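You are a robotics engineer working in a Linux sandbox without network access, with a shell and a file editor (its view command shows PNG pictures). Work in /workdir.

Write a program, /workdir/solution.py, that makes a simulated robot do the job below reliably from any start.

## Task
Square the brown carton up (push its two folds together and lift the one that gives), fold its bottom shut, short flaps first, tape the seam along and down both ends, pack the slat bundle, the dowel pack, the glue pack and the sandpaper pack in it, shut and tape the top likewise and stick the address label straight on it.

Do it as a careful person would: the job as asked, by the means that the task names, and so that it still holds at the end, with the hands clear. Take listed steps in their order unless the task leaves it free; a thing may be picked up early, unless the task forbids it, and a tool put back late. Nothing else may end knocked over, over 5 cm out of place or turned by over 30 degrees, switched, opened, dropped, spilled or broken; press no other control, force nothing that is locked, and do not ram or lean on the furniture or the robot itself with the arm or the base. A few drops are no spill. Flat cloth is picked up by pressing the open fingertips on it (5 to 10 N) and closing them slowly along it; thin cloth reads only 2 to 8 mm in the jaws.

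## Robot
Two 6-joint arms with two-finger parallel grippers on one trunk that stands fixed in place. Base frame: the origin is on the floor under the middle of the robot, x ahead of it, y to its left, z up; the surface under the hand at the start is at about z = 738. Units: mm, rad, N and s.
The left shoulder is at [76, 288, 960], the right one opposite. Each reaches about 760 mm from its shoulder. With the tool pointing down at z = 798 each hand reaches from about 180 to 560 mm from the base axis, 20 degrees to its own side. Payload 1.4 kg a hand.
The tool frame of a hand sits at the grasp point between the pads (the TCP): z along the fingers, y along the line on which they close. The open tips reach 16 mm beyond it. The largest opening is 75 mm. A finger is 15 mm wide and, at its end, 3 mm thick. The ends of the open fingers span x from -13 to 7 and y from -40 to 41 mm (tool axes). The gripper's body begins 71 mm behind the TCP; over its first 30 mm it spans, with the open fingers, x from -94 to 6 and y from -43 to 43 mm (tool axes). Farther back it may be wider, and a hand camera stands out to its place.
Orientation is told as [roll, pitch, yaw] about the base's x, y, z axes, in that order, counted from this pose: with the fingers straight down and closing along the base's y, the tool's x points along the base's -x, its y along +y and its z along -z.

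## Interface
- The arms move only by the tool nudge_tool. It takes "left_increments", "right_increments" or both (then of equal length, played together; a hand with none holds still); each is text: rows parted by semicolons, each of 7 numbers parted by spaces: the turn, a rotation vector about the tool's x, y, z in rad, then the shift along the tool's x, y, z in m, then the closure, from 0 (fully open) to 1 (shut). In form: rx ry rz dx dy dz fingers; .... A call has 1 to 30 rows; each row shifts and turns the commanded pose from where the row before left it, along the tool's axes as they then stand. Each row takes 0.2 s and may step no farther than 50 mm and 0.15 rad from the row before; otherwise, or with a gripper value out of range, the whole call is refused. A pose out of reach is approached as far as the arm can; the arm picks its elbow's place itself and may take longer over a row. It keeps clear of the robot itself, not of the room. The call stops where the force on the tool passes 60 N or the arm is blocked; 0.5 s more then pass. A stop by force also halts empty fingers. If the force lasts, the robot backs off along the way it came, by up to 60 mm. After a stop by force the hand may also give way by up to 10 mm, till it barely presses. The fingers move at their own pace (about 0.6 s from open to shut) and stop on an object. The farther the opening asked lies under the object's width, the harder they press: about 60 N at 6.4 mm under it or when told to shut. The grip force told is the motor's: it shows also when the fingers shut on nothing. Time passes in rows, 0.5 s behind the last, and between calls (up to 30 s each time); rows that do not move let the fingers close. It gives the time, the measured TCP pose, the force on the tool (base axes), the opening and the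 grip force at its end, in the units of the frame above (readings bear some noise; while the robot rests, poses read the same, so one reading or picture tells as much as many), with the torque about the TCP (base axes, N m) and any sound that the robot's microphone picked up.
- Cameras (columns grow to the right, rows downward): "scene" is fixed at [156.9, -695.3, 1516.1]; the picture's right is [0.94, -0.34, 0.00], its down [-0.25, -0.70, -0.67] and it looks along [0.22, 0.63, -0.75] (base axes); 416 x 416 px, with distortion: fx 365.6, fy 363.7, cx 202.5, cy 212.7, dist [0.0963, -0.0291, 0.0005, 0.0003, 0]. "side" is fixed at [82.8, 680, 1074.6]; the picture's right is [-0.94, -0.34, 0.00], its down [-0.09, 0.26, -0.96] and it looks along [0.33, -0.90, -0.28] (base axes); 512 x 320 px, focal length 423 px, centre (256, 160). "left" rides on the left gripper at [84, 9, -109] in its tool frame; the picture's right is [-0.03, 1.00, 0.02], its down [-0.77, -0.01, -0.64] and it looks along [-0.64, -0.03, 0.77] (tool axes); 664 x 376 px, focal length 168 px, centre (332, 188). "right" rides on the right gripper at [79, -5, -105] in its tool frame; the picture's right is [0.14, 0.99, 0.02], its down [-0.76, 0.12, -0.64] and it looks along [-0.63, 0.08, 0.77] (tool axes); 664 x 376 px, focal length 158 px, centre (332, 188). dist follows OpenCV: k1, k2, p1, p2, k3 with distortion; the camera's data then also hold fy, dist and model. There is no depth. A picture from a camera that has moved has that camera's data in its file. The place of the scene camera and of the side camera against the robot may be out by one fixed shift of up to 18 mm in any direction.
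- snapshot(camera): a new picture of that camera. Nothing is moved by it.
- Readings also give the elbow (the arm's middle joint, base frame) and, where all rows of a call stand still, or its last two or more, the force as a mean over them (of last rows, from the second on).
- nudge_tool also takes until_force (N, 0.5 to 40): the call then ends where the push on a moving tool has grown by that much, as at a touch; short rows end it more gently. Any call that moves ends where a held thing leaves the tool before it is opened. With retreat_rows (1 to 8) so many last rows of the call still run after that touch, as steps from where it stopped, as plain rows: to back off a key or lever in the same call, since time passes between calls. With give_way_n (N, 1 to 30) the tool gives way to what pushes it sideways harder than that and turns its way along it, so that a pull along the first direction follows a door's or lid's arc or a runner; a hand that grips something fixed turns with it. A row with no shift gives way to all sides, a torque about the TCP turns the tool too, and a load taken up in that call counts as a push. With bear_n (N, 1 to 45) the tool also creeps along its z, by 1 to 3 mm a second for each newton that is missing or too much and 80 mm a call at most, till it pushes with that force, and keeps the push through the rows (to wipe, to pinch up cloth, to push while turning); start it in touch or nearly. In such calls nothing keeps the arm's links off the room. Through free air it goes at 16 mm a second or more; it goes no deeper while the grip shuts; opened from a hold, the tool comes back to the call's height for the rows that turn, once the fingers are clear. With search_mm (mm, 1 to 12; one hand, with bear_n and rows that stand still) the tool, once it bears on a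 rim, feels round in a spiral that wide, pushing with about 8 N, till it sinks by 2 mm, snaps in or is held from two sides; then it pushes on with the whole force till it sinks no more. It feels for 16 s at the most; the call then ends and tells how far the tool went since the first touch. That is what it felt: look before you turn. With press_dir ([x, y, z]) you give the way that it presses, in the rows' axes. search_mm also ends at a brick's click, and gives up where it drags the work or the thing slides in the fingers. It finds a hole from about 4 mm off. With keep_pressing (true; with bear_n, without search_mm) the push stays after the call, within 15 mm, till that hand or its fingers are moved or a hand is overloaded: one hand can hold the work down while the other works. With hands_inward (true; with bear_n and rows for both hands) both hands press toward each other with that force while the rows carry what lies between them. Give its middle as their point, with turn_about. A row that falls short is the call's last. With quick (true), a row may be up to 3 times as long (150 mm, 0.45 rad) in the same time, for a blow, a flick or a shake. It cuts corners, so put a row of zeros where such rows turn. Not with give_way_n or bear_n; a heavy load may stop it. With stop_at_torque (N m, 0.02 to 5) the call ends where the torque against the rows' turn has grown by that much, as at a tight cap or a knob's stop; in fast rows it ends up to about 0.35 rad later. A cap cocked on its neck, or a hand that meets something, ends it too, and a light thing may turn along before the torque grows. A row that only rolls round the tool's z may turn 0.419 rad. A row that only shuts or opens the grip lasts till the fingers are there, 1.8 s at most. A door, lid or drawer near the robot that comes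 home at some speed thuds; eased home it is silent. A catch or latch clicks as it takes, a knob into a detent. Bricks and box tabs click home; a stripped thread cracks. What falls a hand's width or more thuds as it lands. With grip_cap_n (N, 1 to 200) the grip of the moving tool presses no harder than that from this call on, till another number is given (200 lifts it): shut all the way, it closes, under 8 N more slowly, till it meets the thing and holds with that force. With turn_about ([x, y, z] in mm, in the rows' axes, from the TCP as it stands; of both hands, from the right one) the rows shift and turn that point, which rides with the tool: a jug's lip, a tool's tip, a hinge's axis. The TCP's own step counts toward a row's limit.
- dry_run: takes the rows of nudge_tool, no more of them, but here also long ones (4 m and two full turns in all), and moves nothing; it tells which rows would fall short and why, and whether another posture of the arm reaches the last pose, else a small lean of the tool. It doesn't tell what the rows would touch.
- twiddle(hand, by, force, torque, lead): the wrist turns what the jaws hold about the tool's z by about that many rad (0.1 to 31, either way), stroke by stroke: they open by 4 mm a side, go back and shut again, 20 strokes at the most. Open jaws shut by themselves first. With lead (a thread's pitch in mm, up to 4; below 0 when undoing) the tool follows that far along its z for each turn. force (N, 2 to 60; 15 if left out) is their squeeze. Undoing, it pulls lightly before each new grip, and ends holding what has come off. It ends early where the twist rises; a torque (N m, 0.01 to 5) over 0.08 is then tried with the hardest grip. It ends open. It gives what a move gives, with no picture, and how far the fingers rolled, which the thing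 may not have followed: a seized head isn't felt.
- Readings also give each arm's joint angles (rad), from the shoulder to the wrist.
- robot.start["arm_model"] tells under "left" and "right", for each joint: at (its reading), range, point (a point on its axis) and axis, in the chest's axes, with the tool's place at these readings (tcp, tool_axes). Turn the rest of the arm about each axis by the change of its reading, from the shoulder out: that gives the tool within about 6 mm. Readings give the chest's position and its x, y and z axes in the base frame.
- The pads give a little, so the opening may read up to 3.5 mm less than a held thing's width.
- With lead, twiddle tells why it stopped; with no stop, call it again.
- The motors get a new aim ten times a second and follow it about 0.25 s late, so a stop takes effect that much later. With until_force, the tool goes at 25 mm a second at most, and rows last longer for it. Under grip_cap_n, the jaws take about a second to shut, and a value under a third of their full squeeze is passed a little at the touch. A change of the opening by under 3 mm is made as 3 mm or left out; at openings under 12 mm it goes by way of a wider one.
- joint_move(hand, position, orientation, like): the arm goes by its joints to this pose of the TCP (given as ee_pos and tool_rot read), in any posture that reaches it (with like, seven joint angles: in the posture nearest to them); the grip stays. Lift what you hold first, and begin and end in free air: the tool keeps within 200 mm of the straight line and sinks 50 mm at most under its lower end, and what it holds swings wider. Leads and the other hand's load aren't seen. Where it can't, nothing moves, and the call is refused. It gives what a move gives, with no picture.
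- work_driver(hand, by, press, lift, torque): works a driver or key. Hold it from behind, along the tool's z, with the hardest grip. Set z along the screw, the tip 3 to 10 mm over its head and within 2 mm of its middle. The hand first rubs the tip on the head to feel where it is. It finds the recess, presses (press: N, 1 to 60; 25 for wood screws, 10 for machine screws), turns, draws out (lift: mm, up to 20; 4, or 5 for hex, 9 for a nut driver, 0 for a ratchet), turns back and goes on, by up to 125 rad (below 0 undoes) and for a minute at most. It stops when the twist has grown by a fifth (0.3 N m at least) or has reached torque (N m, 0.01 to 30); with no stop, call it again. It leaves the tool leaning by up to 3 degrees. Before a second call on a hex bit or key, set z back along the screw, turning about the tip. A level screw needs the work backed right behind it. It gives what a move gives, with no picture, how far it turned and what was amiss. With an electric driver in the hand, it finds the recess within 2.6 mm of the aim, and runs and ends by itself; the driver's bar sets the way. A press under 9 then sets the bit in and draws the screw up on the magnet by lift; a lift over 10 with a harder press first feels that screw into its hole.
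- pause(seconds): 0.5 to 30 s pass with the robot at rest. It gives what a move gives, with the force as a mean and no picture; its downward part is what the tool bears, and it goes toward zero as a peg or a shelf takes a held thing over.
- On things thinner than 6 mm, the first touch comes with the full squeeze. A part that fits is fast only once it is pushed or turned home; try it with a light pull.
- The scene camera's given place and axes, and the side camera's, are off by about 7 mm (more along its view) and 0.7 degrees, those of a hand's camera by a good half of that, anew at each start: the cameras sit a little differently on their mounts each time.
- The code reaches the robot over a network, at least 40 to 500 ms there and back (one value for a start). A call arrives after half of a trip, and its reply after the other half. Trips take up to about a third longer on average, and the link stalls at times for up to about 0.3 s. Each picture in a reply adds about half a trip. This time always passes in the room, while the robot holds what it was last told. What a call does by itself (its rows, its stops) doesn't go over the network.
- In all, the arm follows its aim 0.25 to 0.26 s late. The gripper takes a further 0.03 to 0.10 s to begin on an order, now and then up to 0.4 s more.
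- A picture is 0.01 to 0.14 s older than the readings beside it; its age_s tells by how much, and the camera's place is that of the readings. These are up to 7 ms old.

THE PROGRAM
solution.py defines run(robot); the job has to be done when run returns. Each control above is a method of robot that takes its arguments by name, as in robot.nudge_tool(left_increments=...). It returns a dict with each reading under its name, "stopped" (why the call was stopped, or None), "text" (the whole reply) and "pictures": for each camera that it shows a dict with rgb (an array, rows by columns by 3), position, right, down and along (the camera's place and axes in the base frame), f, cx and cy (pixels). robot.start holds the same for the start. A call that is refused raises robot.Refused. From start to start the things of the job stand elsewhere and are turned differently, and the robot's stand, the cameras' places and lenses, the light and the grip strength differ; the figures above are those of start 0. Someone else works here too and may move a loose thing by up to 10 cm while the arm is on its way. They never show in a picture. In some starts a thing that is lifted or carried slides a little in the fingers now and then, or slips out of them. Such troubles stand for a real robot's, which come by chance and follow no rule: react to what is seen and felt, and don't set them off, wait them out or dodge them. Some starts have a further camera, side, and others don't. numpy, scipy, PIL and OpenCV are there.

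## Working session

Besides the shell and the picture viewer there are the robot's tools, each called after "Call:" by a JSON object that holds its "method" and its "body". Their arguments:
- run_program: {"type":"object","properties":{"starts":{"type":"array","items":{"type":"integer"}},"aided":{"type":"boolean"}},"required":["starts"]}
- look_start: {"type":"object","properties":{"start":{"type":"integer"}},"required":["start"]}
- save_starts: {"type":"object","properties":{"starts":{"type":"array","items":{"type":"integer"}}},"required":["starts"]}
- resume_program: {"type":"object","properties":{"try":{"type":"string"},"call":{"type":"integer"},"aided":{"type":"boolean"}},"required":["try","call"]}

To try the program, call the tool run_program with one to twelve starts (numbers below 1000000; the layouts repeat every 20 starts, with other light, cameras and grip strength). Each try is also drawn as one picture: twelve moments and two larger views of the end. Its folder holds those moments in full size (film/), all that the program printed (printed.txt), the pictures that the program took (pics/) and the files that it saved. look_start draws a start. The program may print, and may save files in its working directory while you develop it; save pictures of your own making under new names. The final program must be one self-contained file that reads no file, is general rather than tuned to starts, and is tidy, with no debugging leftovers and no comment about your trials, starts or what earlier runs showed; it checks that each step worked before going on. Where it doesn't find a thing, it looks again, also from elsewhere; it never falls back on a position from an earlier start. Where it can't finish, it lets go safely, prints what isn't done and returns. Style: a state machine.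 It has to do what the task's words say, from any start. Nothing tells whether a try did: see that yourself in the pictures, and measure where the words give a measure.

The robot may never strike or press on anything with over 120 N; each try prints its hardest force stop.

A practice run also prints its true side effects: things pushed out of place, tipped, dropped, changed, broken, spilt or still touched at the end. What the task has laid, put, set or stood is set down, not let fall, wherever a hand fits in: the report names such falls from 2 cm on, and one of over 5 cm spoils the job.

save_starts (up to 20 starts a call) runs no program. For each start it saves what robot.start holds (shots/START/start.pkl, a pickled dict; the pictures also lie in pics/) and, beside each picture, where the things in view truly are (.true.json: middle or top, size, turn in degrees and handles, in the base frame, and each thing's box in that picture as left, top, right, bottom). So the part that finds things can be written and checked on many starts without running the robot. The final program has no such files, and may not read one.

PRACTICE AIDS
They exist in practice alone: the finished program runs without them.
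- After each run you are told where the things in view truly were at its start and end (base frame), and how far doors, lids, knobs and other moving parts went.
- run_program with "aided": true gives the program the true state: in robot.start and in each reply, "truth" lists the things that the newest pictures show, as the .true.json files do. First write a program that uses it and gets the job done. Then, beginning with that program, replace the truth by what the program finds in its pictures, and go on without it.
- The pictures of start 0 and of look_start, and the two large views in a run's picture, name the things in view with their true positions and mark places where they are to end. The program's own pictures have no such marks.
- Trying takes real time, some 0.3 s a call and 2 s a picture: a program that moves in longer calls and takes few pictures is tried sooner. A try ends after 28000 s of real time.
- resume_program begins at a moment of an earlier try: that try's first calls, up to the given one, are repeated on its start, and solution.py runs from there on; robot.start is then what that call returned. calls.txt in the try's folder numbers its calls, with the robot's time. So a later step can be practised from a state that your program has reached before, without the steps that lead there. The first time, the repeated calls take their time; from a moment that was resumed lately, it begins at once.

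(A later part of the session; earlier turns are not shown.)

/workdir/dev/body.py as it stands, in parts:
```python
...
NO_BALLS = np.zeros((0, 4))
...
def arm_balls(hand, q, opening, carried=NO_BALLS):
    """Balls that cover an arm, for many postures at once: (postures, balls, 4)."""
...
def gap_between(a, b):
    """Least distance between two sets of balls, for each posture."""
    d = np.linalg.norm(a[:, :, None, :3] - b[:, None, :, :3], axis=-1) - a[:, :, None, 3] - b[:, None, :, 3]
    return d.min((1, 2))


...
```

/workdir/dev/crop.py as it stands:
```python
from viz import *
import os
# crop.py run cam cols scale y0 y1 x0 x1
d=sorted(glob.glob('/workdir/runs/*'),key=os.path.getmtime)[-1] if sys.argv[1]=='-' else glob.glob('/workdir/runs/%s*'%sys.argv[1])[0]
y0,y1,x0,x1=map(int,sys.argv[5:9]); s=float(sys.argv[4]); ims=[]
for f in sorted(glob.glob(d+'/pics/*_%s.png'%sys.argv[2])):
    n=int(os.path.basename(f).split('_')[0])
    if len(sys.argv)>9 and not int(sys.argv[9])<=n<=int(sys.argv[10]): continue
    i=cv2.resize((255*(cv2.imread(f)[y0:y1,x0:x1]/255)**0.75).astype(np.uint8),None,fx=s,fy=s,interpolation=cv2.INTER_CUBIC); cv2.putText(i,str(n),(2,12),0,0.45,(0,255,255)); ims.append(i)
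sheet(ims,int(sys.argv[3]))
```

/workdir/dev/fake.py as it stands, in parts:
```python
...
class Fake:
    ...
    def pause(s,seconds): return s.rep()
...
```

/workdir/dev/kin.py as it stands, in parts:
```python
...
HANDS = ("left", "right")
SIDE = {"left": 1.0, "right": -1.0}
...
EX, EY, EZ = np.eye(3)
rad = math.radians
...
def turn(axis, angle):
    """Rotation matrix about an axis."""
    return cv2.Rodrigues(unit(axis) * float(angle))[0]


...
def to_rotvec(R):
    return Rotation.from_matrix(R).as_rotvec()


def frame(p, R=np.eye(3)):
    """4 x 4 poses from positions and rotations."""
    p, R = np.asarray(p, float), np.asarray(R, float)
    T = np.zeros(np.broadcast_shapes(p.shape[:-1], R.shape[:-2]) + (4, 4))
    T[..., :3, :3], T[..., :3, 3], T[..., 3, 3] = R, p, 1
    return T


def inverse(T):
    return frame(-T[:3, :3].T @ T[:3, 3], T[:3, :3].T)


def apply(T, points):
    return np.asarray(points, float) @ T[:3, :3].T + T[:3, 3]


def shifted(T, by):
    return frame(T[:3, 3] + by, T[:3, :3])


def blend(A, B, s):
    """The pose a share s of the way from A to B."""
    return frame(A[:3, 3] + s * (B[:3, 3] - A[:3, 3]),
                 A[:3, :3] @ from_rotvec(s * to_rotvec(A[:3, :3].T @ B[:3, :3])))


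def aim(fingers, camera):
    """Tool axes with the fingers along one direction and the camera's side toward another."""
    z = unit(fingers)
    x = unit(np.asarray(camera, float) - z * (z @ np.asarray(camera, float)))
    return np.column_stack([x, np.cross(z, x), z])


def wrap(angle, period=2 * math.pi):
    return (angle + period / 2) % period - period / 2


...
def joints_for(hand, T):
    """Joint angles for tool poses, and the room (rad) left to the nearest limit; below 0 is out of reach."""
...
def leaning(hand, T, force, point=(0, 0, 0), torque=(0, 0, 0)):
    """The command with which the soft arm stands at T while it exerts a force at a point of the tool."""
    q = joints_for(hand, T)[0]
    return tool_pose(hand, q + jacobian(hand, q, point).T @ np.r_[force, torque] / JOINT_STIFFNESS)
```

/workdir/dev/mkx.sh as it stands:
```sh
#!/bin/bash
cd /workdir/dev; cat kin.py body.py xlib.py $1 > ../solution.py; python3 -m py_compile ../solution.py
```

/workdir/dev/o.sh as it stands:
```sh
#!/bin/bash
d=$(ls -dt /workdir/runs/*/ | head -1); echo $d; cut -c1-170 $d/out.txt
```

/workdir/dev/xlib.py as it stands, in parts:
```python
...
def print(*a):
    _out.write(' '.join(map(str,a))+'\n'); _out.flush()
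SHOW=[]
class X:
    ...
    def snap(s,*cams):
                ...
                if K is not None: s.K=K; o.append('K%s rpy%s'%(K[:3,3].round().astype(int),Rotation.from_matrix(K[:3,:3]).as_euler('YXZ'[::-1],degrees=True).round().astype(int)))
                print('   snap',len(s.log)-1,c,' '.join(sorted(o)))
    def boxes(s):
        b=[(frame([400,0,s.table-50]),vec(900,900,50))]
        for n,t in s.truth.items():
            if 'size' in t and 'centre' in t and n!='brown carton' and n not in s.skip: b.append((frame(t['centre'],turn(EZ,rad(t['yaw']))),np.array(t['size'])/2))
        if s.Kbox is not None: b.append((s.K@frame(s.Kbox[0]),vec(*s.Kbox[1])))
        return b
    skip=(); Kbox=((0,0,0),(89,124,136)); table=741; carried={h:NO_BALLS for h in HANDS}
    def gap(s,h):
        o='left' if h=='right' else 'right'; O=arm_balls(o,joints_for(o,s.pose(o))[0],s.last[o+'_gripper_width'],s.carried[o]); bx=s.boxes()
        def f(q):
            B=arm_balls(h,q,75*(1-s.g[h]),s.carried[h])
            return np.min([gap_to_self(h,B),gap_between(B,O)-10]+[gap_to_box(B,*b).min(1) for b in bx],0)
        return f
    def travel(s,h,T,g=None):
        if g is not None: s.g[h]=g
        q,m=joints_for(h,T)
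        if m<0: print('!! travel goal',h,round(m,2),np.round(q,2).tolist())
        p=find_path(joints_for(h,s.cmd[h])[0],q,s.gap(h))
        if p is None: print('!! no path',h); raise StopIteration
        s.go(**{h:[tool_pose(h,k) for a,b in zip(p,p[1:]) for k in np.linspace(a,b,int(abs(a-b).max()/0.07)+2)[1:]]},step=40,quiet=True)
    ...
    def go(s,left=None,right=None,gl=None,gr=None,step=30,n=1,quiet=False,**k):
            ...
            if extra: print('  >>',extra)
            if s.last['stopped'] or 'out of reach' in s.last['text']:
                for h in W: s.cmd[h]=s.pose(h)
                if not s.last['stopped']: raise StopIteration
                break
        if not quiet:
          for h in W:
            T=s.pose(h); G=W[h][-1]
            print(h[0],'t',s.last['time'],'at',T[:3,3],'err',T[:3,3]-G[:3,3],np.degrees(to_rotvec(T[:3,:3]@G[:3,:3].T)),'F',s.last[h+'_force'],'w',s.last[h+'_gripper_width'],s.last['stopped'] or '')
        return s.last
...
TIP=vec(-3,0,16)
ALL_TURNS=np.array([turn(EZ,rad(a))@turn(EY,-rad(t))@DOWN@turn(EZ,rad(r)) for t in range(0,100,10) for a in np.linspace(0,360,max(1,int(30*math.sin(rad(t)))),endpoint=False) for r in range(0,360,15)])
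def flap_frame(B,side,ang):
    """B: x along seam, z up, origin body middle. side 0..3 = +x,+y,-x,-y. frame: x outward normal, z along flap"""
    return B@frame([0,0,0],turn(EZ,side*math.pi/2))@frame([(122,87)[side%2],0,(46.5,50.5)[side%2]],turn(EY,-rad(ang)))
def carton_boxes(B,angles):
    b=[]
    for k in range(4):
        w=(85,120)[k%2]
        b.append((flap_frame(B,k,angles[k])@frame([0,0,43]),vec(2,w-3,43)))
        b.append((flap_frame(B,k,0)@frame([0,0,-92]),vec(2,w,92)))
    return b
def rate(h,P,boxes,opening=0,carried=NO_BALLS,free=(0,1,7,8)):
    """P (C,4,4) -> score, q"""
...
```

```bash
cd /workdir/dev; cat >> xlib.py <<'E'
def upB(K,psi=-60):
    d=K[:3,1]; a=wrap(math.atan2(d[1],d[0])-rad(psi),math.pi)+rad(psi)
    return frame(K[:3,3],turn(EZ,a))
def best_turn(h,items,turns=None,**k):
    """items: (point or frame-fn, boxes)"""
    turns=ALL_TURNS if turns is None else turns
    S=np.min([rate(h,p(turns) if callable(p) else frame(p-turns@TIP,turns),b,**k)[0] for p,b in items],0); i=S.argmax(); R=turns[i]; z=R[:,2]
    print('   turn',h,'%.0f az%4.0f tilt%3.0f cam%s'%(S[i],np.degrees(math.atan2(z[1],z[0])),np.degrees(math.acos(-z[2])),R[:,0]))
    return R
E
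cat > x1.py <<'E'
def main(x):
    x.snap('scene','side'); B=upB(x.K)
    x.travel('left',frame([300,220,1000],aim([.3,-.2,-1],-EX)),1)
    x.travel('right',frame([270,-90,1045],aim([0,.6,-1],-EY)),.3)
    T=frame([280,-50,985],aim([0,.6,-1],-EY)); x.go(right=T,quiet=True); x.go(gr=1,n=4)
    B2=frame([378,10,877],turn(EZ,rad(-58)))
    x.go(right=[blend(B,B2,s)@inverse(B)@T for s in np.linspace(0,1,12)]); x.go(gr=.4,n=3,quiet=True); x.go(right=x.cmd['right']@frame([0,0,-60]),quiet=True)
    x.snap('scene','side'); B=upB(x.K) if not hasattr(x.r,'rep') else B2
    x.K=B@frame([0,0,0],turn(EZ,math.pi/2))
    side={'right':3,'left':1}; R={}
    def pt(h,a,out=0): return apply(flap_frame(B,side[h],a),[6+out,35,66])
    for h in HANDS: R[h]=best_turn(h,[(pt(h,a,o),carton_boxes(B,[80,a,80,a])) for a,o in((0,20),(0,0),(30,0),(60,0),(90,0))])
    def P(h,a,F=0,out=0): return leaning(h,frame(pt(h,a,out)-R[h]@TIP,R[h]),-F*flap_frame(B,side[h],a)[:3,0],TIP)
    for h in HANDS: x.travel(h,P(h,0,0,25),1)
    a0=0
    for a,F in ((20,1),(40,2),(60,3),(80,4),(95,5)):
        x.go(*[[P(h,k,F) for k in np.linspace(a0,a,6)] for h in HANDS]); a0=a; x.snap('scene','side')
    x.r.pause(seconds=5); x.snap('side')
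    x.go(*[[P(h,k) for k in np.linspace(90,40,8)]+[P(h,40,0,30)] for h in HANDS]); x.snap('scene','side')
E
./mkx.sh x1.py; python3 fake.py 030; cat /tmp/fake/out.txt | grep turn
```

```text
11:  !! reach right -0.06 [0.56, 0.34, 1.21, 1.6, 1.03, -1.57] 3 4
18:  !! reach right -0.06 [0.56, 0.34, 1.21, 1.6, 1.03, -1.57] 0 35
fake done
   turn left 26 az -82 tilt 50 cam[-1.  -0.1  0. ]
   turn right 27 az  26 tilt 30 cam[-0.8 -0.4 -0.5]
```

```bash
cd /workdir/dev; sed -i "s/x.go(right=x.cmd\['right'\]@frame(\[0,0,-60\]),quiet=True)/x.go(right=x.cmd['right']@frame([0,0,-60],turn(EY,-.3)),quiet=True)/" x1.py; ./mkx.sh x1.py; python3 fake.py 030
```

```text
11:  !! reach right -0.13 [0.42, 0.38, 1.24, 1.67, 0.74, -1.77] 3 4
18:  !! reach right -0.13 [0.42, 0.38, 1.24, 1.67, 0.74, -1.77] 0 43
fake done
```

```bash
cd /workdir/dev; sed -i "s/turn(EY,-.3)/turn(EY,.15)/" x1.py; ./mkx.sh x1.py; python3 fake.py 030
```

```text
11:  !! reach right -0.05 [0.63, 0.34, 1.18, 1.59, 1.18, -1.49] 3 4
18:  !! reach right -0.05 [0.63, 0.34, 1.18, 1.59, 1.18, -1.49] 0 32
fake done
```

```bash
cd /workdir/dev; sed -i "s/turn(EY,.15)/turn(EX,.35)/" x1.py; ./mkx.sh x1.py; python3 fake.py 030
```

```text
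fake done
```

Call:
{"method": "resume_program", "body": {"try": "030_start5", "call": 174, "aided": true}}

```text
start 5: the program ran to its end; ended at 297 s after 33 calls; force stops 0; side effects: carton back bottom is still touched; carton front bottom is still touched; picture: runs/031_start5/film.png
truly, at the start (base frame, mm): brown carton middle [253.0, 16.0, 743.0], turned -90.0 degrees; slat bundle middle [331.0, 262.0, 752.0], turned -170.0 degrees; brown carton inside top [208.0, 16.0, 829.0], turned -90.0 degrees; dowel pack middle [310.0, 343.0, 756.0], turned -34.0 degrees; glue pack middle [477.0, 31.0, 757.0], turned 16.0 degrees; sandpaper pack middle [522.0, 357.0, 752.0], turned -97.0 degrees; address label middle [512.0, -216.0, 816.0], turned -84.0 degrees; brown carton back wall middle [253.0, -154.0, 752.0], turned to 178.0 degrees (shut 90.0, open 0.0); brown carton back top flap middle [347.0, -154.0, 752.0], turned to 0.0 degrees (shut 90.0, open 0.0); brown carton left wall middle [252.0, 51.0, 749.0], turned to 2.0 degrees (shut 90.0, open 0.0); brown carton front top flap middle [346.0, 16.0, 743.0], turned to 0.0 degrees (shut 90.0, open 0.0); brown carton back bottom flap middle [160.0, -154.0, 752.0], turned to 0.0 degrees (shut 90.0, open 0.0); brown carton left top flap middle [342.0, 51.0, 749.0], turned to 0.0 degrees (shut 90.0, open 0.0); brown carton front bottom flap middle [159.0, 15.0, 743.0], turned to 0.0 degrees (shut 90.0, open 0.0); brown carton left bottom flap middle [162.0, 51.0, 749.0], turned to 0.0 degrees (shut 90.0, open 0.0); label feeder middle [538.0, -213.0, 778.0], turned -84.0 degrees
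truly, at the end (base frame, mm): brown carton middle [307.0, -65.0, 883.0], turned -26.0 degrees; slat bundle middle [339.0, 345.0, 752.0], turned -178.0 degrees; brown carton inside top [345.0, 15.0, 924.0], turned -26.0 degrees; dowel pack middle [304.0, 389.0, 756.0], turned 2.0 degrees; glue pack middle [567.0, -4.0, 757.0], turned 44.0 degrees; sandpaper pack middle [522.0, 357.0, 752.0], turned -97.0 degrees; address label middle [512.0, -216.0, 816.0], turned -84.0 degrees; brown carton front bottom flap middle [310.0, -59.0, 976.0], turned to 4.6 degrees (shut 90.0, open 0.0); brown carton back bottom flap middle [384.0, 90.0, 971.0], turned to 5.0 degrees (shut 90.0, open 0.0); brown carton right bottom flap middle [419.0, -20.0, 938.0], turned to 74.1 degrees (shut 90.0, open 0.0); brown carton back wall middle [384.0, 90.0, 877.0], turned to 91.0 degrees (shut 90.0, open 0.0); brown carton left bottom flap middle [274.0, 49.0, 938.0], turned to 75.0 degrees (shut 90.0, open 0.0); brown carton right wall middle [455.0, -40.0, 880.0], turned to 89.0 degrees (shut 90.0, open 0.0); brown carton left wall middle [236.0, 66.0, 880.0], turned to 89.0 degrees (shut 90.0, open 0.0); brown carton front top flap middle [305.0, -68.0, 789.0], turned to -1.0 degrees (shut 90.0, open 0.0); brown carton back top flap middle [381.0, 84.0, 783.0], turned to 5.2 degrees (shut 90.0, open 0.0)
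truly, parts that move: brown carton back wall turns from 90 (shut) to 0 (open) degrees: 178 at the start, 90.2 to 178 on the way, 91 at the end; brown carton back top flap turns from 90 (shut) to 0 (open) degrees: 0 at the start, 0 to 17.5 on the way, 5.2 at the end; brown carton left wall turns from 90 (shut) to 0 (open) degrees: 2 at the start, 2 to 89.8 on the way, 89 at the end; brown carton front top flap turns from 90 (shut) to 0 (open) degrees: 0 at the start, -8.1 to 2.1 on the way, -1 at the end; brown carton back bottom flap turns from 90 (shut) to 0 (open) degrees: 0 at the start, -4 to 8.4 on the way, 5 at the end; brown carton left top flap turns from 90 (shut) to 0 (open) degrees: 0 at the start, -0.5 to 0 on the way, -0.5 at the end; brown carton front bottom flap turns from 90 (shut) to 0 (open) degrees: 0 at the start, -4.1 to 9.9 on the way, 4.6 at the end; brown carton left bottom flap turns from 90 (shut) to 0 (open) degrees: 0 at the start, 0 to 126.3 on the way, 75 at the end
```

```bash
cd /workdir; dev/o.sh; python3 dev/sheet.py 031 4 400 scene side
```

```text
/workdir/runs/031_start5/
   snap 0 scene K[364 -33 877] rpy[   0    0 -180] lbf=75 lw=89 rbf=73
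   snap 1 side K[364 -33 877] rpy[   0    0 -180] lbf=75 lw=89 rbf=73
r t 260.7 at [280.6 -51.1 988.6] err [ 0.6 -1.1  3.6] [-0.4 -0.3  0.1] F [0.6, 0.2, 1.8] w 2.6 
r t 263.7 at [315.2 -54.1 986.7] err [-0.3 -5.7  2. ] [-2.1 -1.4 -0.2] F [-1.6, -1.8, 0.0] w 2.6 
   snap 2 scene K[374   1 877] rpy[ 30   0 180] lbf=75 lw=88 rbf=73
   snap 3 side K[374   1 877] rpy[ 30   0 180] lbf=75 lw=88 rbf=73
   turn left 26 az -82 tilt 50 cam[-1.  -0.1  0. ]
   turn right 27 az  26 tilt 30 cam[-0.8 -0.4 -0.5]
l t 279.5 at [ 422.5   93.  1003.7] err [12.7  6.   2.8] [ 1.1 -3.   1.3] F [2.1, 2.2, 1.1] w 0.0 
r t 279.5 at [ 324.6  -65.3 1009.3] err [-6.8 -6.8  4. ] [-1.3  0.   0. ] F [-2.2, -1.9, 2.3] w 0.0 
   snap 4 scene K[369  16 877] rpy[ 45   0 180] bbf=8 btf=3 fbf=9 lbf=75 lw=90 rbf=73
   snap 5 side K[369  16 877] rpy[ 45   0 180] bbf=8 btf=3 fbf=9 lbf=75 lw=90 rbf=73
l t 281.7 at [420.6  93.3 995.7] err [31.8 16.9  8.4] [ 2.5 -7.3  3.8] F [4.4, 7.0, 1.9] w 0.0 
r t 281.7 at [ 330.5  -65.5 1008.1] err [-19.5 -18.5  14.4] [-2.8  1.   0.2] F [-7.1, -4.8, 10.6] w 0.0 
   snap 6 scene K[369  17 877] rpy[ 49   0 180] bbf=8 btf=3 fbf=9 lbf=75 lw=90 rbf=73
   snap 7 side K[369  17 877] rpy[ 49   0 180] bbf=8 btf=3 fbf=9 lbf=75 lw=90 rbf=73
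l t 283.9 at [425.7  93.1 981.4] err [51.9 22.8 16.4] [  3.  -11.9   6. ] F [6.2, 10.1, 5.7] w 0.0 
r t 283.9 at [ 333.2  -63.  1007. ] err [-27.4 -22.   34.8] [-2.5  1.3  1. ] F [-11.2, -6.6, 17.3] w 0.0 
   snap 8 scene K[371  19 877] rpy[  49    0 -180] bbf=8 btf=5 fbf=9 lbf=75 lw=90 rbf=73
   snap 9 side K[371  19 877] rpy[  49    0 -180] bbf=8 btf=5 fbf=9 lbf=75 lw=90 rbf=73
l t 286.1 at [434.7  96.7 968.8] err [67.2 27.4 30.9] [  2.9 -15.6   7.7] F [6.2, 12.3, 7.6] w 0.0 
r t 286.1 at [ 340.   -54.5 1001.1] err [-21.  -12.7  57.3] [ 0.8 -1.9  1. ] F [-13.0, -8.9, 23.3] w 0.0 
   snap 10 scene K[377  26 876] rpy[  49    0 -180] bbf=8 btf=11 fbf=9 ftf=-8 lbf=75 lw=90 rbf=74
   snap 11 side K[377  26 876] rpy[  49    0 -180] bbf=8 btf=11 fbf=9 ftf=-8 lbf=75 lw=90 rbf=74
l t 288.2 at [446.7 101.8 952. ] err [77.3 29.5 36. ] [  3.  -17.8   8.5] F [7.7, 12.8, 9.8] w 0.0 
r t 288.2 at [347.  -61.4 969.3] err [ -6.6 -13.7  49.4] [ 0.2 -3.5 -0.7] F [-10.4, -11.0, 19.4] w 0.0 
   snap 12 scene K[387  30 875] rpy[  51    0 -179] bbf=8 btf=18 fbf=10 ftf=-4 lbf=76 lw=90 rbf=74
   snap 13 side K[387  30 875] rpy[  51    0 -179] bbf=8 btf=18 fbf=10 ftf=-4 lbf=76 lw=90 rbf=74
   snap 14 side K[387  30 875] rpy[  51    0 -179] bbf=8 btf=18 fbf=10 ftf=-4 lbf=76 lw=90 rbf=75
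l t 297.0 at [ 418.5   90.8 1011. ] err [ 2.6  1.2 -0.5] [ 1.7 -1.5  0.6] F [-0.9, 1.8, -0.6] w 0.0 
r t 297.0 at [ 322.   -73.3 1011.3] err [ -3.8 -10.8  -2.3] [-3.1  0.2 -0.8] F [0.3, -1.0, 0.4] w 0.0 
   snap 15 scene K[345  13 880] rpy[  64    0 -178] bbf=5 btf=5 fbf=5 lbf=75 lw=89 rbf=74
   snap 16 side K[345  13 880] rpy[  64    0 -178] bbf=5 btf=5 fbf=5 lbf=75 lw=89 rbf=74
/workdir/runs/031_start5 17
```

View /workdir/pics/z.png

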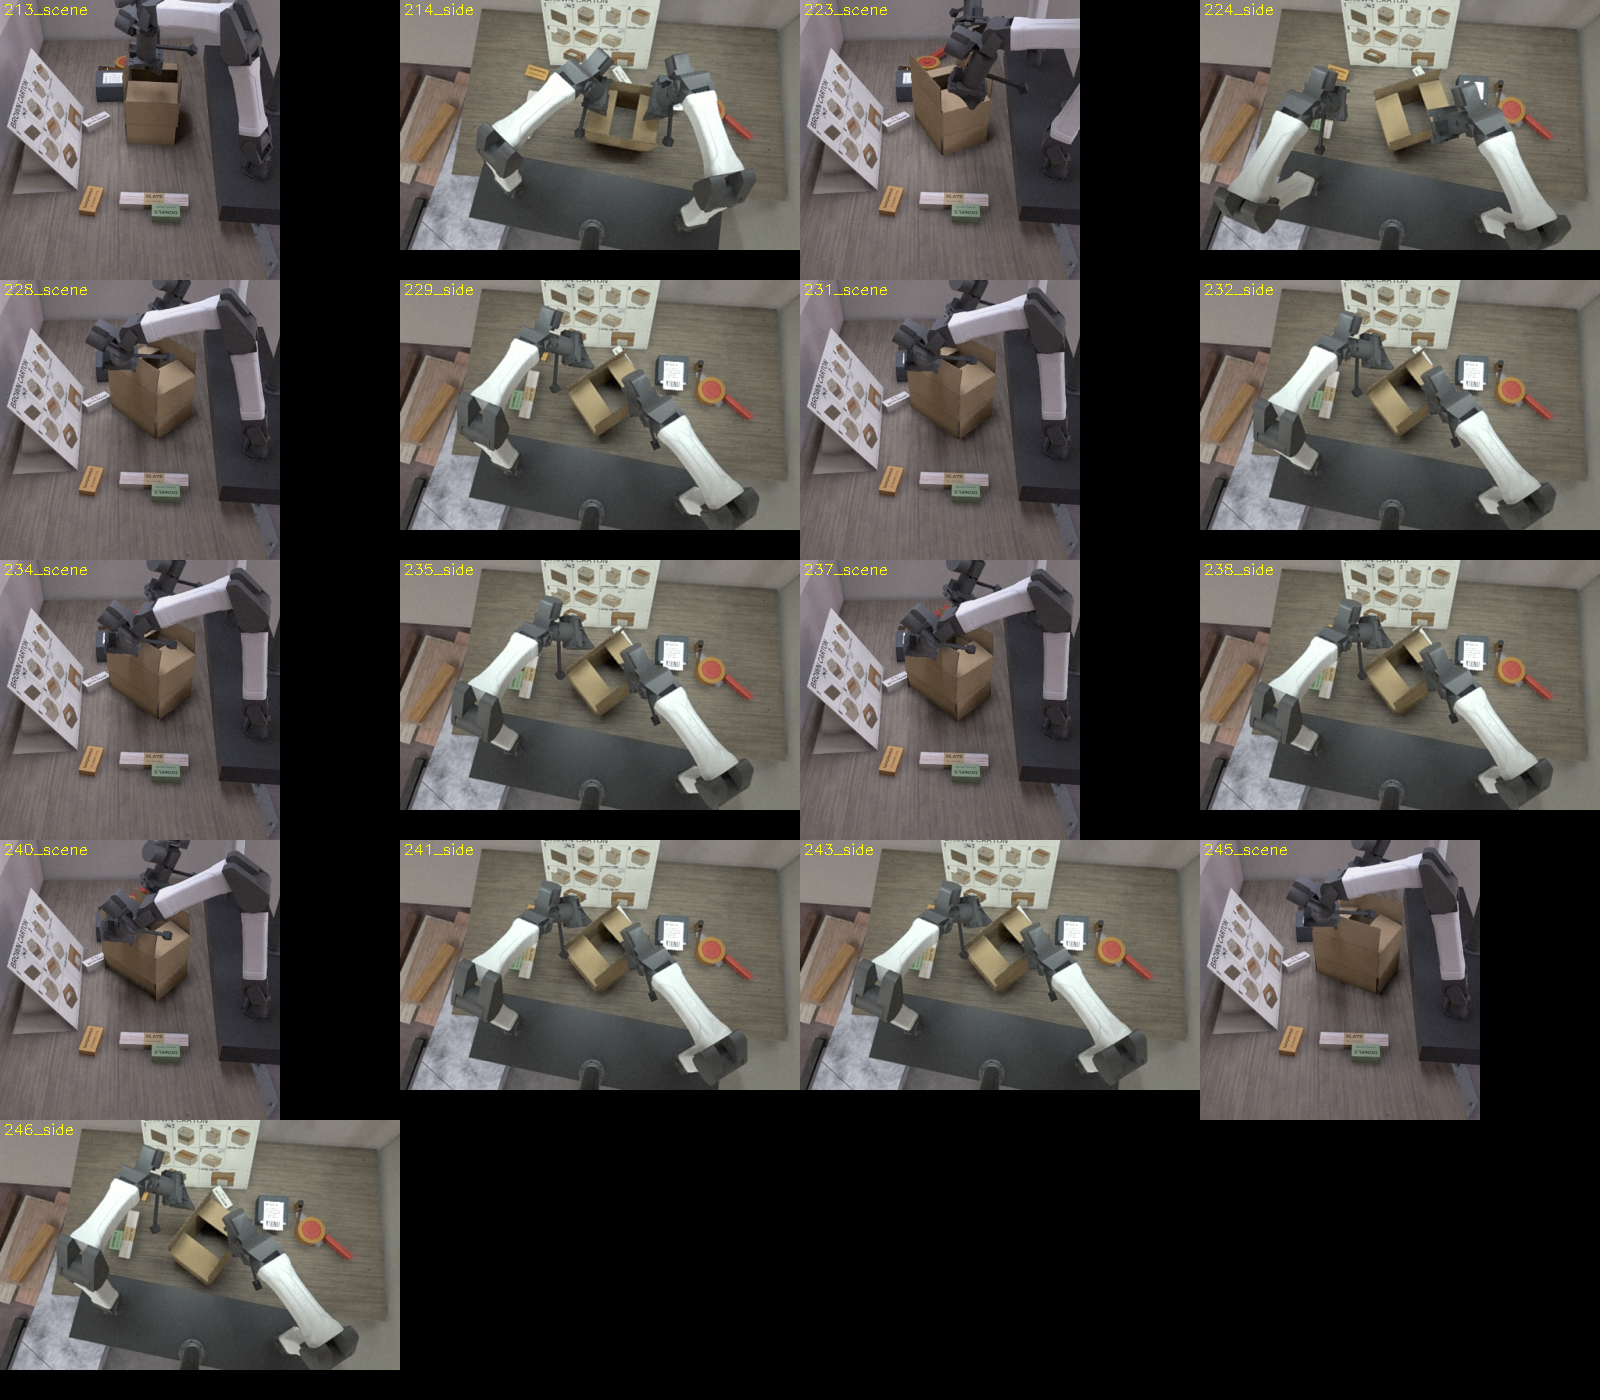

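```bash
cd /workdir/dev; cat ../runs/031_start5/calls.txt | sed -n 175,190p; cat > x1.py <<'E'
def main(x):
    x.snap('scene','side'); B=upB(x.K)
    def fold(side,steps,ang,r=64,hold=8):
        R={}; top=steps[-1][0]
        def pt(h,a,out=0): return apply(flap_frame(B,side[h],a),[6+out,0,r])
        for h in HANDS: R[h]=best_turn(h,[(pt(h,a,o),carton_boxes(B,ang(a))) for a,o in[(steps[0][0],20)]+[(s[0],0) for s in steps]])
        def P(h,a,F=0,out=0): return leaning(h,frame(pt(h,a,out)-R[h]@TIP,R[h]),-F*flap_frame(B,side[h],a)[:3,0],TIP)
        a0=steps[0][0]
        for h in HANDS: x.travel(h,P(h,a0,0,25),1)
        for a,F in steps[1:]:
            x.go(*[[P(h,k,F) for k in np.linspace(a0,a,6)] for h in HANDS]); a0=a; x.snap('side')
        x.r.pause(seconds=hold); x.snap('side')
        x.go(*[[P(h,k) for k in np.linspace(top,top/2,8)]+[P(h,top/2,0,30)] for h in HANDS],quiet=True); x.snap('side')
    x.Kbox=((0,0,40),(89,124,96))
    fold({'right':0,'left':2},((70,0),(100,2),(130,3),(145,4),(158,4)),lambda a:[a,0,a,0])
    x.r.pause(seconds=10); x.snap('side')
    x.go(*[shifted(x.cmd[h],[0,SIDE[h]*40,50]) for h in HANDS],quiet=True); x.Kbox=((0,0,0),(89,124,136)); B=upB(x.K)
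    fold({'right':3,'left':1},((0,0),(20,1),(40,2),(60,3),(80,4),(92,5)),lambda a:[85,a,85,a])
E
./mkx.sh x1.py; python3 fake.py 031 3; cat /tmp/fake/out.txt | grep turn
```

```text
175 250.0 s snapshot
176 250.2 s snapshot
177 252.7 s nudge_tool
178 257.6 s nudge_tool
179 258.8 s nudge_tool
180 260.7 s nudge_tool
181 263.7 s nudge_tool
182 265.1 s nudge_tool
183 266.3 s nudge_tool
184 266.4 s snapshot
185 266.6 s snapshot
186 271.7 s nudge_tool
187 277.5 s nudge_tool
188 279.5 s nudge_tool
189 279.6 s snapshot
190 279.8 s snapshot
5:  !! self [-22.3  80.8 195.7]
7:  !! self [-67.3 111.9 184.4]
9:  !! self [-67.3 111.9 176.3]
14:  !! self [-68.9 134.3 157. ]
19:  !! self [-71.1 129.3 153.1]
24:  !! self [-62.7 123.5 153.1]
30:  !! self [-67.6 113.2 154.4]
34:  !! self [-79.3  95.  176.8]
38:  !! self [-36.8  95.  176.8]
fake done
   turn left 24 az   0 tilt 10 cam[-0.5  0.9 -0.1]
   turn right 26 az   0 tilt 10 cam[ 0.5 -0.9  0.1]
   turn left 26 az-101 tilt 60 cam[-0.6  0.5 -0.6]
   turn right 27 az  26 tilt 30 cam[-0.8 -0.4 -0.5]
```

```bash
cd /workdir/dev; cat >> xlib.py <<'E'
def dsc(R):
    z=R[:,2]; return 'az%4.0f tilt%3.0f cam%s'%(np.degrees(math.atan2(z[1],z[0])),np.degrees(math.acos(-z[2])),R[:,0])
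def best_pair(items,turns={},kw={}):
    S={};Q={};TT={}
    for h in HANDS:
        t=TT[h]=turns.get(h,ALL_TURNS); o=[rate(h,p(t) if callable(p) else frame(p-t@TIP,t),b,**kw.get(h,{})) for p,b in items[h]]
        S[h]=np.min([k[0] for k in o],0); Q[h]=np.stack([k[1] for k in o],1)
    def balls(h,q): k=kw.get(h,{}); return arm_balls(h,q,k.get('opening',0),k.get('carried',NO_BALLS))[:,:-6]
    rng=np.random.default_rng(0); best=(-1e9,)
    I={h:np.flatnonzero(S[h]>min(S[h].max()-10,5)) for h in HANDS}
    I={h:np.r_[S[h].argmax(),rng.permutation(I[h])[:300]] for h in HANDS}
    BB={h:[balls(h,Q[h][I[h],j]) for j in range(Q[h].shape[1])] for h in HANDS}
    for t in range(4):
        cur={h:0 if t==0 else rng.integers(len(I[h])) for h in HANDS}
        for h,o in (HANDS,HANDS[::-1])*2:
            g=np.min([gap_between(a,b[cur[o]][None]) for a,b in zip(BB[h],BB[o])],0)-10
            v=np.minimum(np.minimum(g,S[h][I[h]]),S[o][I[o][cur[o]]])+.05*np.minimum(g,40)+.1*S[h][I[h]]; cur[h]=v.argmax()
        if v.max()>best[0]: best=(v.max(),g[cur[h]],{h:I[h][cur[h]] for h in HANDS})
    print('   turn gap %.0f'%best[1],*['%s %.0f %s'%(h[0],S[h][i],dsc(TT[h][i])) for h,i in best[2].items()])
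    return {h:TT[h][i] for h,i in best[2].items()}
E
python3 - <<'E'
s=open('x1.py').read()
s=s.replace("for h in HANDS: R[h]=best_turn(h,[(pt(h,a,o),carton_boxes(B,ang(a))) for a,o in[(steps[0][0],20)]+[(s[0],0) for s in steps]])","R=best_pair({h:[(pt(h,a,o),carton_boxes(B,ang(a))) for a,o in[(steps[0][0],20)]+[(s[0],0) for s in steps]] for h in HANDS})")
open('x1.py','w').write(s)
E
./mkx.sh x1.py; time python3 fake.py 031 3; cat /tmp/fake/out.txt | grep turn
```

```text
6:  !! self [ -2.1 130.1 182.6]
11:  !! self [ -1.2 150.6 167.3]
25:  !! self [ -6.1 131.6 168.2]
29:  !! self [  3.6 109.8 194.7]
fake done
   turn gap -6 l 9 az-108 tilt 20 cam[-0.5  0.9 -0.2] r 6 az  51 tilt 30 cam[-0.1 -0.9 -0.4]
   turn gap 32 l 26 az-101 tilt 60 cam[-0.6  0.5 -0.6] r 27 az  14 tilt 60 cam[-0.5 -0.1 -0.9]
real	0m3.047s
user	0m3.049s
sys	0m0.199s
```

```bash
cd /workdir/dev; sed -i 's/((70,0),(100,2),(130,3),(145,4),(158,4)),lambda a:\[a,0,a,0\])/((70,0),(100,3),(130,4),(145,5),(158,6)),lambda a:[a,0,a,0],42)/' x1.py; ./mkx.sh x1.py; time python3 fake.py 031 3; cat /tmp/fake/out.txt | grep turn
```

```text
4:  !! self [ -6.   80.8 195.7]
6:  !! self [ -6.  129.7 133.8]
fake done
   turn gap 14 l 15 az   0 tilt 20 cam[-0.8  0.5 -0.3] r 13 az  72 tilt 10 cam[-0.5 -0.8 -0.2]
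   turn gap 32 l 26 az-101 tilt 60 cam[-0.6  0.5 -0.6] r 27 az  14 tilt 60 cam[-0.5 -0.1 -0.9]
real	0m3.245s
user	0m3.249s
sys	0m0.199s
```

Call:
{"method": "resume_program", "body": {"try": "031_start5", "call": 183, "aided": true}}

```text
start 5: the program ran to its end; ended at 342 s after 36 calls; force stops 0; side effects: carton front bottom is still touched; picture: runs/032_start5/film.png
truly, at the start (base frame, mm): brown carton middle [253.0, 16.0, 743.0], turned -90.0 degrees; slat bundle middle [331.0, 262.0, 752.0], turned -170.0 degrees; brown carton inside top [208.0, 16.0, 829.0], turned -90.0 degrees; dowel pack middle [310.0, 343.0, 756.0], turned -34.0 degrees; glue pack middle [477.0, 31.0, 757.0], turned 16.0 degrees; sandpaper pack middle [522.0, 357.0, 752.0], turned -97.0 degrees; address label middle [512.0, -216.0, 816.0], turned -84.0 degrees; brown carton back wall middle [253.0, -154.0, 752.0], turned to 178.0 degrees (shut 90.0, open 0.0); brown carton back top flap middle [347.0, -154.0, 752.0], turned to 0.0 degrees (shut 90.0, open 0.0); brown carton left wall middle [252.0, 51.0, 749.0], turned to 2.0 degrees (shut 90.0, open 0.0); brown carton front top flap middle [346.0, 16.0, 743.0], turned to 0.0 degrees (shut 90.0, open 0.0); brown carton back bottom flap middle [160.0, -154.0, 752.0], turned to 0.0 degrees (shut 90.0, open 0.0); brown carton left top flap middle [342.0, 51.0, 749.0], turned to 0.0 degrees (shut 90.0, open 0.0); brown carton front bottom flap middle [159.0, 15.0, 743.0], turned to 0.0 degrees (shut 90.0, open 0.0); brown carton left bottom flap middle [162.0, 51.0, 749.0], turned to 0.0 degrees (shut 90.0, open 0.0); label feeder middle [538.0, -213.0, 778.0], turned -84.0 degrees
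truly, at the end (base frame, mm): brown carton middle [490.0, 23.0, 877.0], turned -167.0 degrees; slat bundle middle [339.0, 345.0, 752.0], turned -178.0 degrees; brown carton inside top [510.0, -61.0, 922.0], turned -167.0 degrees; dowel pack middle [304.0, 389.0, 756.0], turned 2.0 degrees; glue pack middle [584.0, -10.0, 757.0], turned 98.0 degrees; sandpaper pack middle [522.0, 357.0, 752.0], turned -97.0 degrees; address label middle [512.0, -216.0, 816.0], turned -84.0 degrees; brown carton front bottom flap middle [490.0, 22.0, 971.0], turned to 1.4 degrees (shut 90.0, open 0.0); brown carton right bottom flap middle [429.0, -82.0, 937.0], turned to 72.6 degrees (shut 90.0, open 0.0); brown carton right wall middle [389.0, -90.0, 877.0], turned to 88.0 degrees (shut 90.0, open 0.0); brown carton left bottom flap middle [585.0, -42.0, 935.0], turned to 74.5 degrees (shut 90.0, open 0.0); brown carton back bottom flap middle [525.0, -148.0, 971.0], turned to -1.2 degrees (shut 90.0, open 0.0); brown carton left wall middle [626.0, -34.0, 877.0], turned to 88.0 degrees (shut 90.0, open 0.0); brown carton right top flap middle [390.0, -90.0, 787.0], turned to 1.1 degrees (shut 90.0, open 0.0); brown carton front top flap middle [489.0, 29.0, 783.0], turned to -8.2 degrees (shut 90.0, open 0.0); brown carton back wall middle [525.0, -147.0, 877.0], turned to 92.0 degrees (shut 90.0, open 0.0)
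truly, parts that move: brown carton back wall turns from 90 (shut) to 0 (open) degrees: 178 at the start, 87.2 to 178 on the way, 92 at the end; brown carton back top flap turns from 90 (shut) to 0 (open) degrees: 0 at the start, 0 to 12.4 on the way, 12.4 at the end; brown carton left wall turns from 90 (shut) to 0 (open) degrees: 2 at the start, 2 to 92.8 on the way, 88 at the end; brown carton front top flap turns from 90 (shut) to 0 (open) degrees: 0 at the start, -20.3 to 2.1 on the way, -8.2 at the end; brown carton back bottom flap turns from 90 (shut) to 0 (open) degrees: 0 at the start, -3 to 0 on the way, -1.2 at the end; brown carton left top flap turns from 90 (shut) to 0 (open) degrees: 0 at the start, -1.2 to 0.9 on the way, 0.9 at the end; brown carton front bottom flap turns from 90 (shut) to 0 (open) degrees: 0 at the start, -2.9 to 9.7 on the way, 1.4 at the end; brown carton left bottom flap turns from 90 (shut) to 0 (open) degrees: 0 at the start, 0 to 76.2 on the way, 74.5 at the end
```

```bash
cd /workdir; dev/o.sh; python3 dev/crop.py - side 5 1.6 50 230 150 350
```

```text
/workdir/runs/032_start5/
   snap 0 scene K[374   1 877] rpy[ 30   0 180] lbf=75 lw=88 rbf=73
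   snap 1 side K[374   1 877] rpy[ 30   0 180] lbf=75 lw=88 rbf=73
   turn gap 11 l 9 az   0 tilt 20 cam[-0.9  0.  -0.3] r 19 az  72 tilt 10 cam[ 0.2 -1.  -0.2]
l t 273.8 at [371.7  88.1 972.3] err [53.  11.2 44. ] [ -1.1 -13.8   4.5] F [7.1, 8.3, 12.6] w 0.0 
r t 273.8 at [ 388.1  -58.7 1017.1] err [-22.9  18.5  88. ] [10.1 -3.4  4. ] F [-7.7, -2.7, 31.3] w 3.6 
   snap 2 side K[444   6 875] rpy[ 19   0 179] fbf=9 ftf=-20 lbf=75 lw=90 rbf=73
l t 275.8 at [375.8  87.8 966. ] err [69.8 -7.7 61.6] [ -5.5 -18.6   4.6] F [6.8, 7.2, 19.1] w 0.0 
r t 275.8 at [ 389.1  -59.7 1015.3] err [-29.4  33.2 106.7] [12.5 -3.7  4.7] F [-14.9, -0.9, 43.4] w 3.6 
   snap 3 side K[444   6 875] rpy[ 19   0 179] fbf=9 ftf=-20 lbf=75 lw=90 rbf=73
l t 277.8 at [378.8  87.4 962.5] err [ 83.2 -23.3  67.8] [ -9.2 -22.2   5.4] F [6.3, 6.0, 20.7] w 0.0 
r t 277.8 at [ 390.1  -60.8 1014.7] err [-35.6  45.4 113.3] [14.2 -3.4  5.5] F [-17.2, 1.5, 45.2] w 3.6 
   snap 4 side K[444   6 875] rpy[ 19   0 179] fbf=9 ftf=-20 lbf=75 lw=90 rbf=73
l t 279.8 at [380.5  86.8 961. ] err [ 94.7 -38.8  71.9] [-12.7 -24.6   5.6] F [6.8, 3.3, 20.5] w 0.0 
r t 279.8 at [ 390.6  -62.1 1014.1] err [-43.4  57.3 115.6] [16.  -2.3  6.2] F [-20.3, 4.1, 45.8] w 3.6 
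   snap 5 side K[444   6 875] rpy[ 19   0 179] fbf=9 ftf=-20 lbf=76 lw=90 rbf=74
   snap 6 side K[445   6 875] rpy[ 19   0 179] fbf=10 ftf=-20 lbf=76 lw=90 rbf=75
   snap 7 side K[444   5 875] rpy[ 20   0 179] fbf=4 ftf=-20 lbf=75 lw=90 rbf=73
   snap 8 side K[444   5 875] rpy[ 20   0 179] fbf=4 ftf=-20 lbf=75 lw=90 rbf=73
  !! reach right -0.0 [0.52, 0.49, 0.99, 1.54, 1.45, -1.25] 3 4
   turn gap 31 l 14 az -90 tilt 70 cam[-0.3  0.3 -0.9] r 27 az  29 tilt 60 cam[-0.7  0.4 -0.6]
  !! reach right -0.0 [0.52, 0.49, 0.99, 1.54, 1.45, -1.25] 0 36
l t 321.7 at [506.6  45.1 987.4] err [ 1.6  2.3 -1.5] [ 0.2 -0.1  0. ] F [1.5, 1.1, 0.3] w 0.0 
r t 321.7 at [ 372.4   -3.1 1048.1] err [ 7.  21.7 53.3] [ 6.1 -9.   3.7] F [-2.9, 0.8, 5.8] w 3.8 
   snap 9 side K[490 -82 935] rpy[-118   38 -161] fbf=9 ftf=-8 lbf=75 lw=90 rbf=73
l t 323.7 at [483.6  39.1 973.2] err [ 1.5  3.1 -0.8] [ 0.3 -0.1 -0. ] F [3.0, -0.3, -0.2] w 0.0 
r t 323.7 at [ 386.6   12.4 1044.6] err [ 3.2 32.9 64.9] [ 8.5 -9.7  5.4] F [-3.2, 2.2, 8.1] w 4.1 
   snap 10 side K[497 -75 933] rpy[-119   38 -164] fbf=9 ftf=-8 lbf=75 lw=90 rbf=73
l t 325.7 at [483.   46.9 951. ] err [17.3 13.9  0.3] [ 2.1 -3.2  2.6] F [3.4, 5.1, 0.9] w 0.0 
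r t 325.7 at [ 398.2   24.  1039.8] err [ 4.7 43.3 87.1] [ 12.2 -12.    6.8] F [-4.9, 1.8, 11.2] w 4.3 
   snap 11 side K[503 -70 931] rpy[-120   38 -167] btf=11 fbf=9 ftf=-8 lbf=75 lw=90 rbf=74
l t 327.7 at [487.7  57.3 927. ] err [28.8 23.3  3.9] [ 2.7 -4.9  4.4] F [4.4, 7.7, 3.1] w 0.0 
r t 327.7 at [ 406.2   35.7 1032.2] err [ 12.5  57.  113.9] [ 16.5 -15.6   7.7] F [-4.7, 3.5, 13.9] w 4.3 
   snap 12 side K[508 -63 929] rpy[-120   39 -170] btf=11 fbf=9 ftf=-8 lbf=75 lw=90 rbf=74
l t 329.7 at [488.   61.3 910.6] err [28.2 24.1  6.4] [ 2.4 -5.1  4.4] F [1.3, 5.6, 2.6] w 0.0 
r t 329.7 at [ 406.1   41.8 1024.2] err [ 18.8  67.2 130.7] [ 19.3 -18.5   8.7] F [-4.7, 5.6, 15.1] w 4.3 
   snap 13 side K[508 -61 927] rpy[-119   40 -172] btf=12 fbf=9 ftf=-8 lbf=75 lw=90 rbf=74
   snap 14 side K[508 -61 927] rpy[-118   40 -173] btf=12 fbf=9 ftf=-8 lbf=75 lw=90 rbf=74
  >> ['stopped in row 11 (right hand): the held thing left the tool; the commanded pose is now the measured one']
   snap 15 side K[507 -62 877] rpy[-77   0 180] ftf=-8 lbf=74 lw=88 rbf=73
```

View /workdir/pics/z.png

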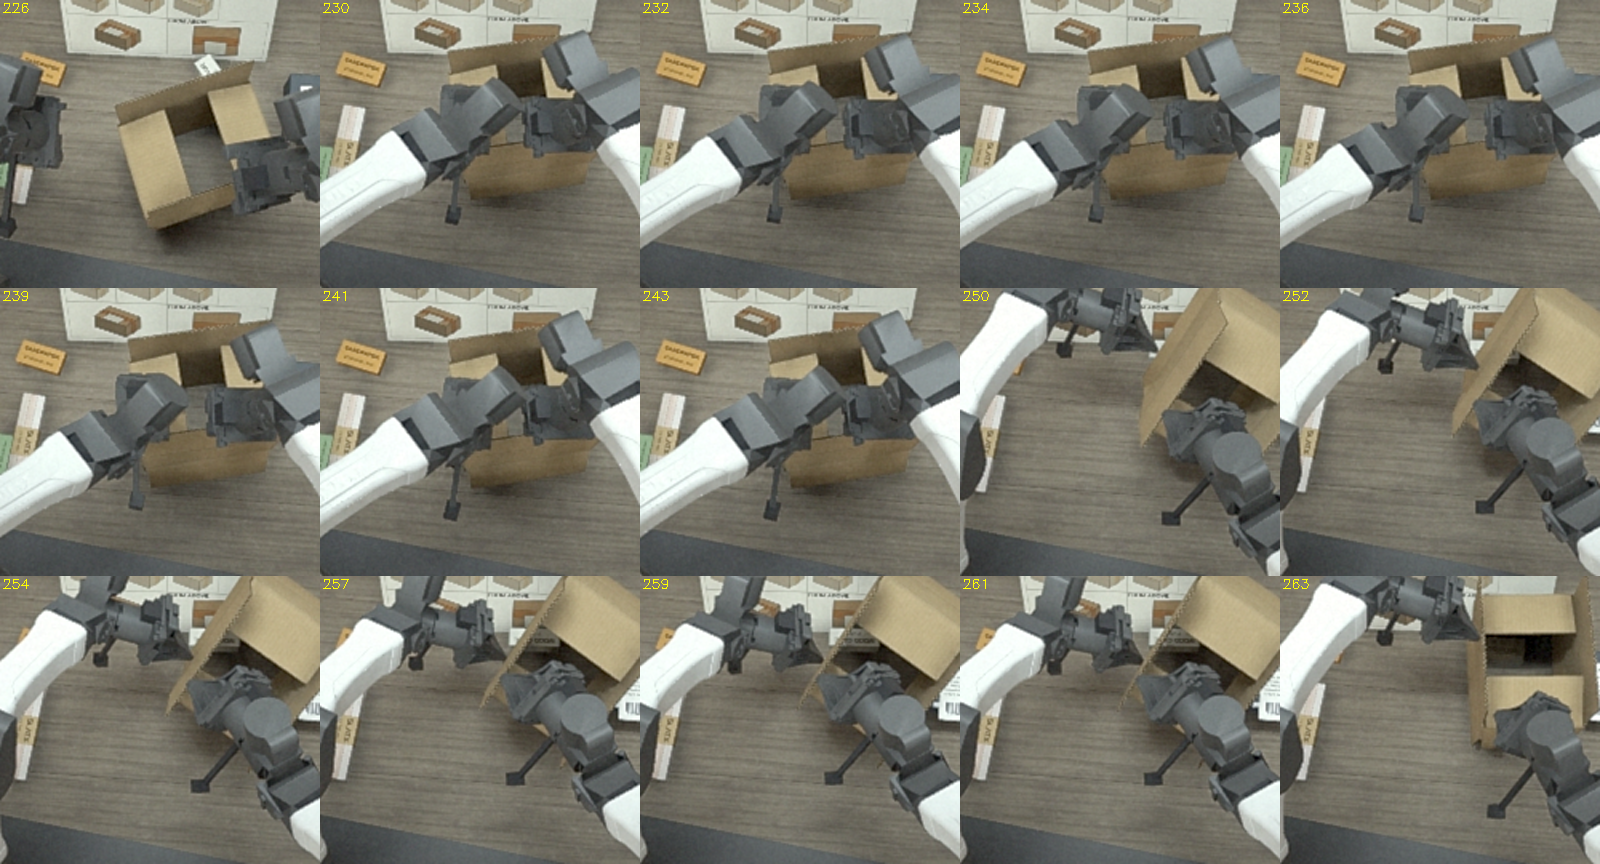

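```bash
cd /workdir/dev; python3 - <<'E'
s=open('xlib.py').read()
s=s.replace("        if s.Kbox is not None: b.append","        if s.cb is not None: b+=s.cb\n        elif s.Kbox is not None: b.append").replace("    skip=(); Kbox","    cb=None; skip=(); Kbox")
s=s.replace("        if g is not None: s.g[h]=g\n        q,m=joints_for(h,T)","        q,m=joints_for(h,T)\n        if g is not None and g!=s.g[h]: s.go(**{'g'+h[0]:g},n=3,quiet=True)")
s=s.replace("print(h[0],'t',s.last['time'],'at',T[:3,3],'err',T[:3,3]-G[:3,3],np.degrees(to_rotvec(T[:3,:3]@G[:3,:3].T)),'F',s.last[h+'_force'],'w',s.last[h+'_gripper_width'],s.last['stopped'] or '')","I=lambda v:np.round(v).astype(int).tolist(); print(h[0],'t%.0f'%s.last['time'],I(T[:3,3]),'err',I(T[:3,3]-G[:3,3]),I(np.degrees(to_rotvec(T[:3,:3]@G[:3,:3].T))),'F',I(s.last[h+'_force']),'w',s.last[h+'_gripper_width'],s.last['stopped'] or '')")
s=s.replace("_out.write(' '.join(map(str,a))+'\\n')","_out.write(' '.join(map(str,a)).replace(', ',',')+'\\n')")
open('xlib.py','w').write(s)
s=open('x1.py').read()
s=s.replace("    x.Kbox=((0,0,40),(89,124,96))\n","    x.go(right=shifted(x.cmd['right'],[-25,-15,0]),quiet=True)\n").replace(" x.Kbox=((0,0,0),(89,124,136));","").replace("        a0=steps[0][0]\n","        a0=steps[0][0]; x.cb=carton_boxes(B,ang(a0))\n").replace("x.go(*[shifted(x.cmd[h],[0,SIDE[h]*40,50]) for h in HANDS],quiet=True);","x.go(*[shifted(x.cmd[h],B[:3,:3]@[-SIDE[h]*60,0,15]) for h in HANDS],quiet=True);")
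open('x1.py','w').write(s)
E
./mkx.sh x1.py; python3 fake.py 031 3; cat /tmp/fake/out.txt | grep turn
```

```text
fake done
   turn gap 14 l 15 az   0 tilt 20 cam[-0.8  0.5 -0.3] r 13 az  72 tilt 10 cam[-0.5 -0.8 -0.2]
   turn gap 32 l 26 az-101 tilt 60 cam[-0.6  0.5 -0.6] r 27 az  14 tilt 60 cam[-0.5 -0.1 -0.9]
```

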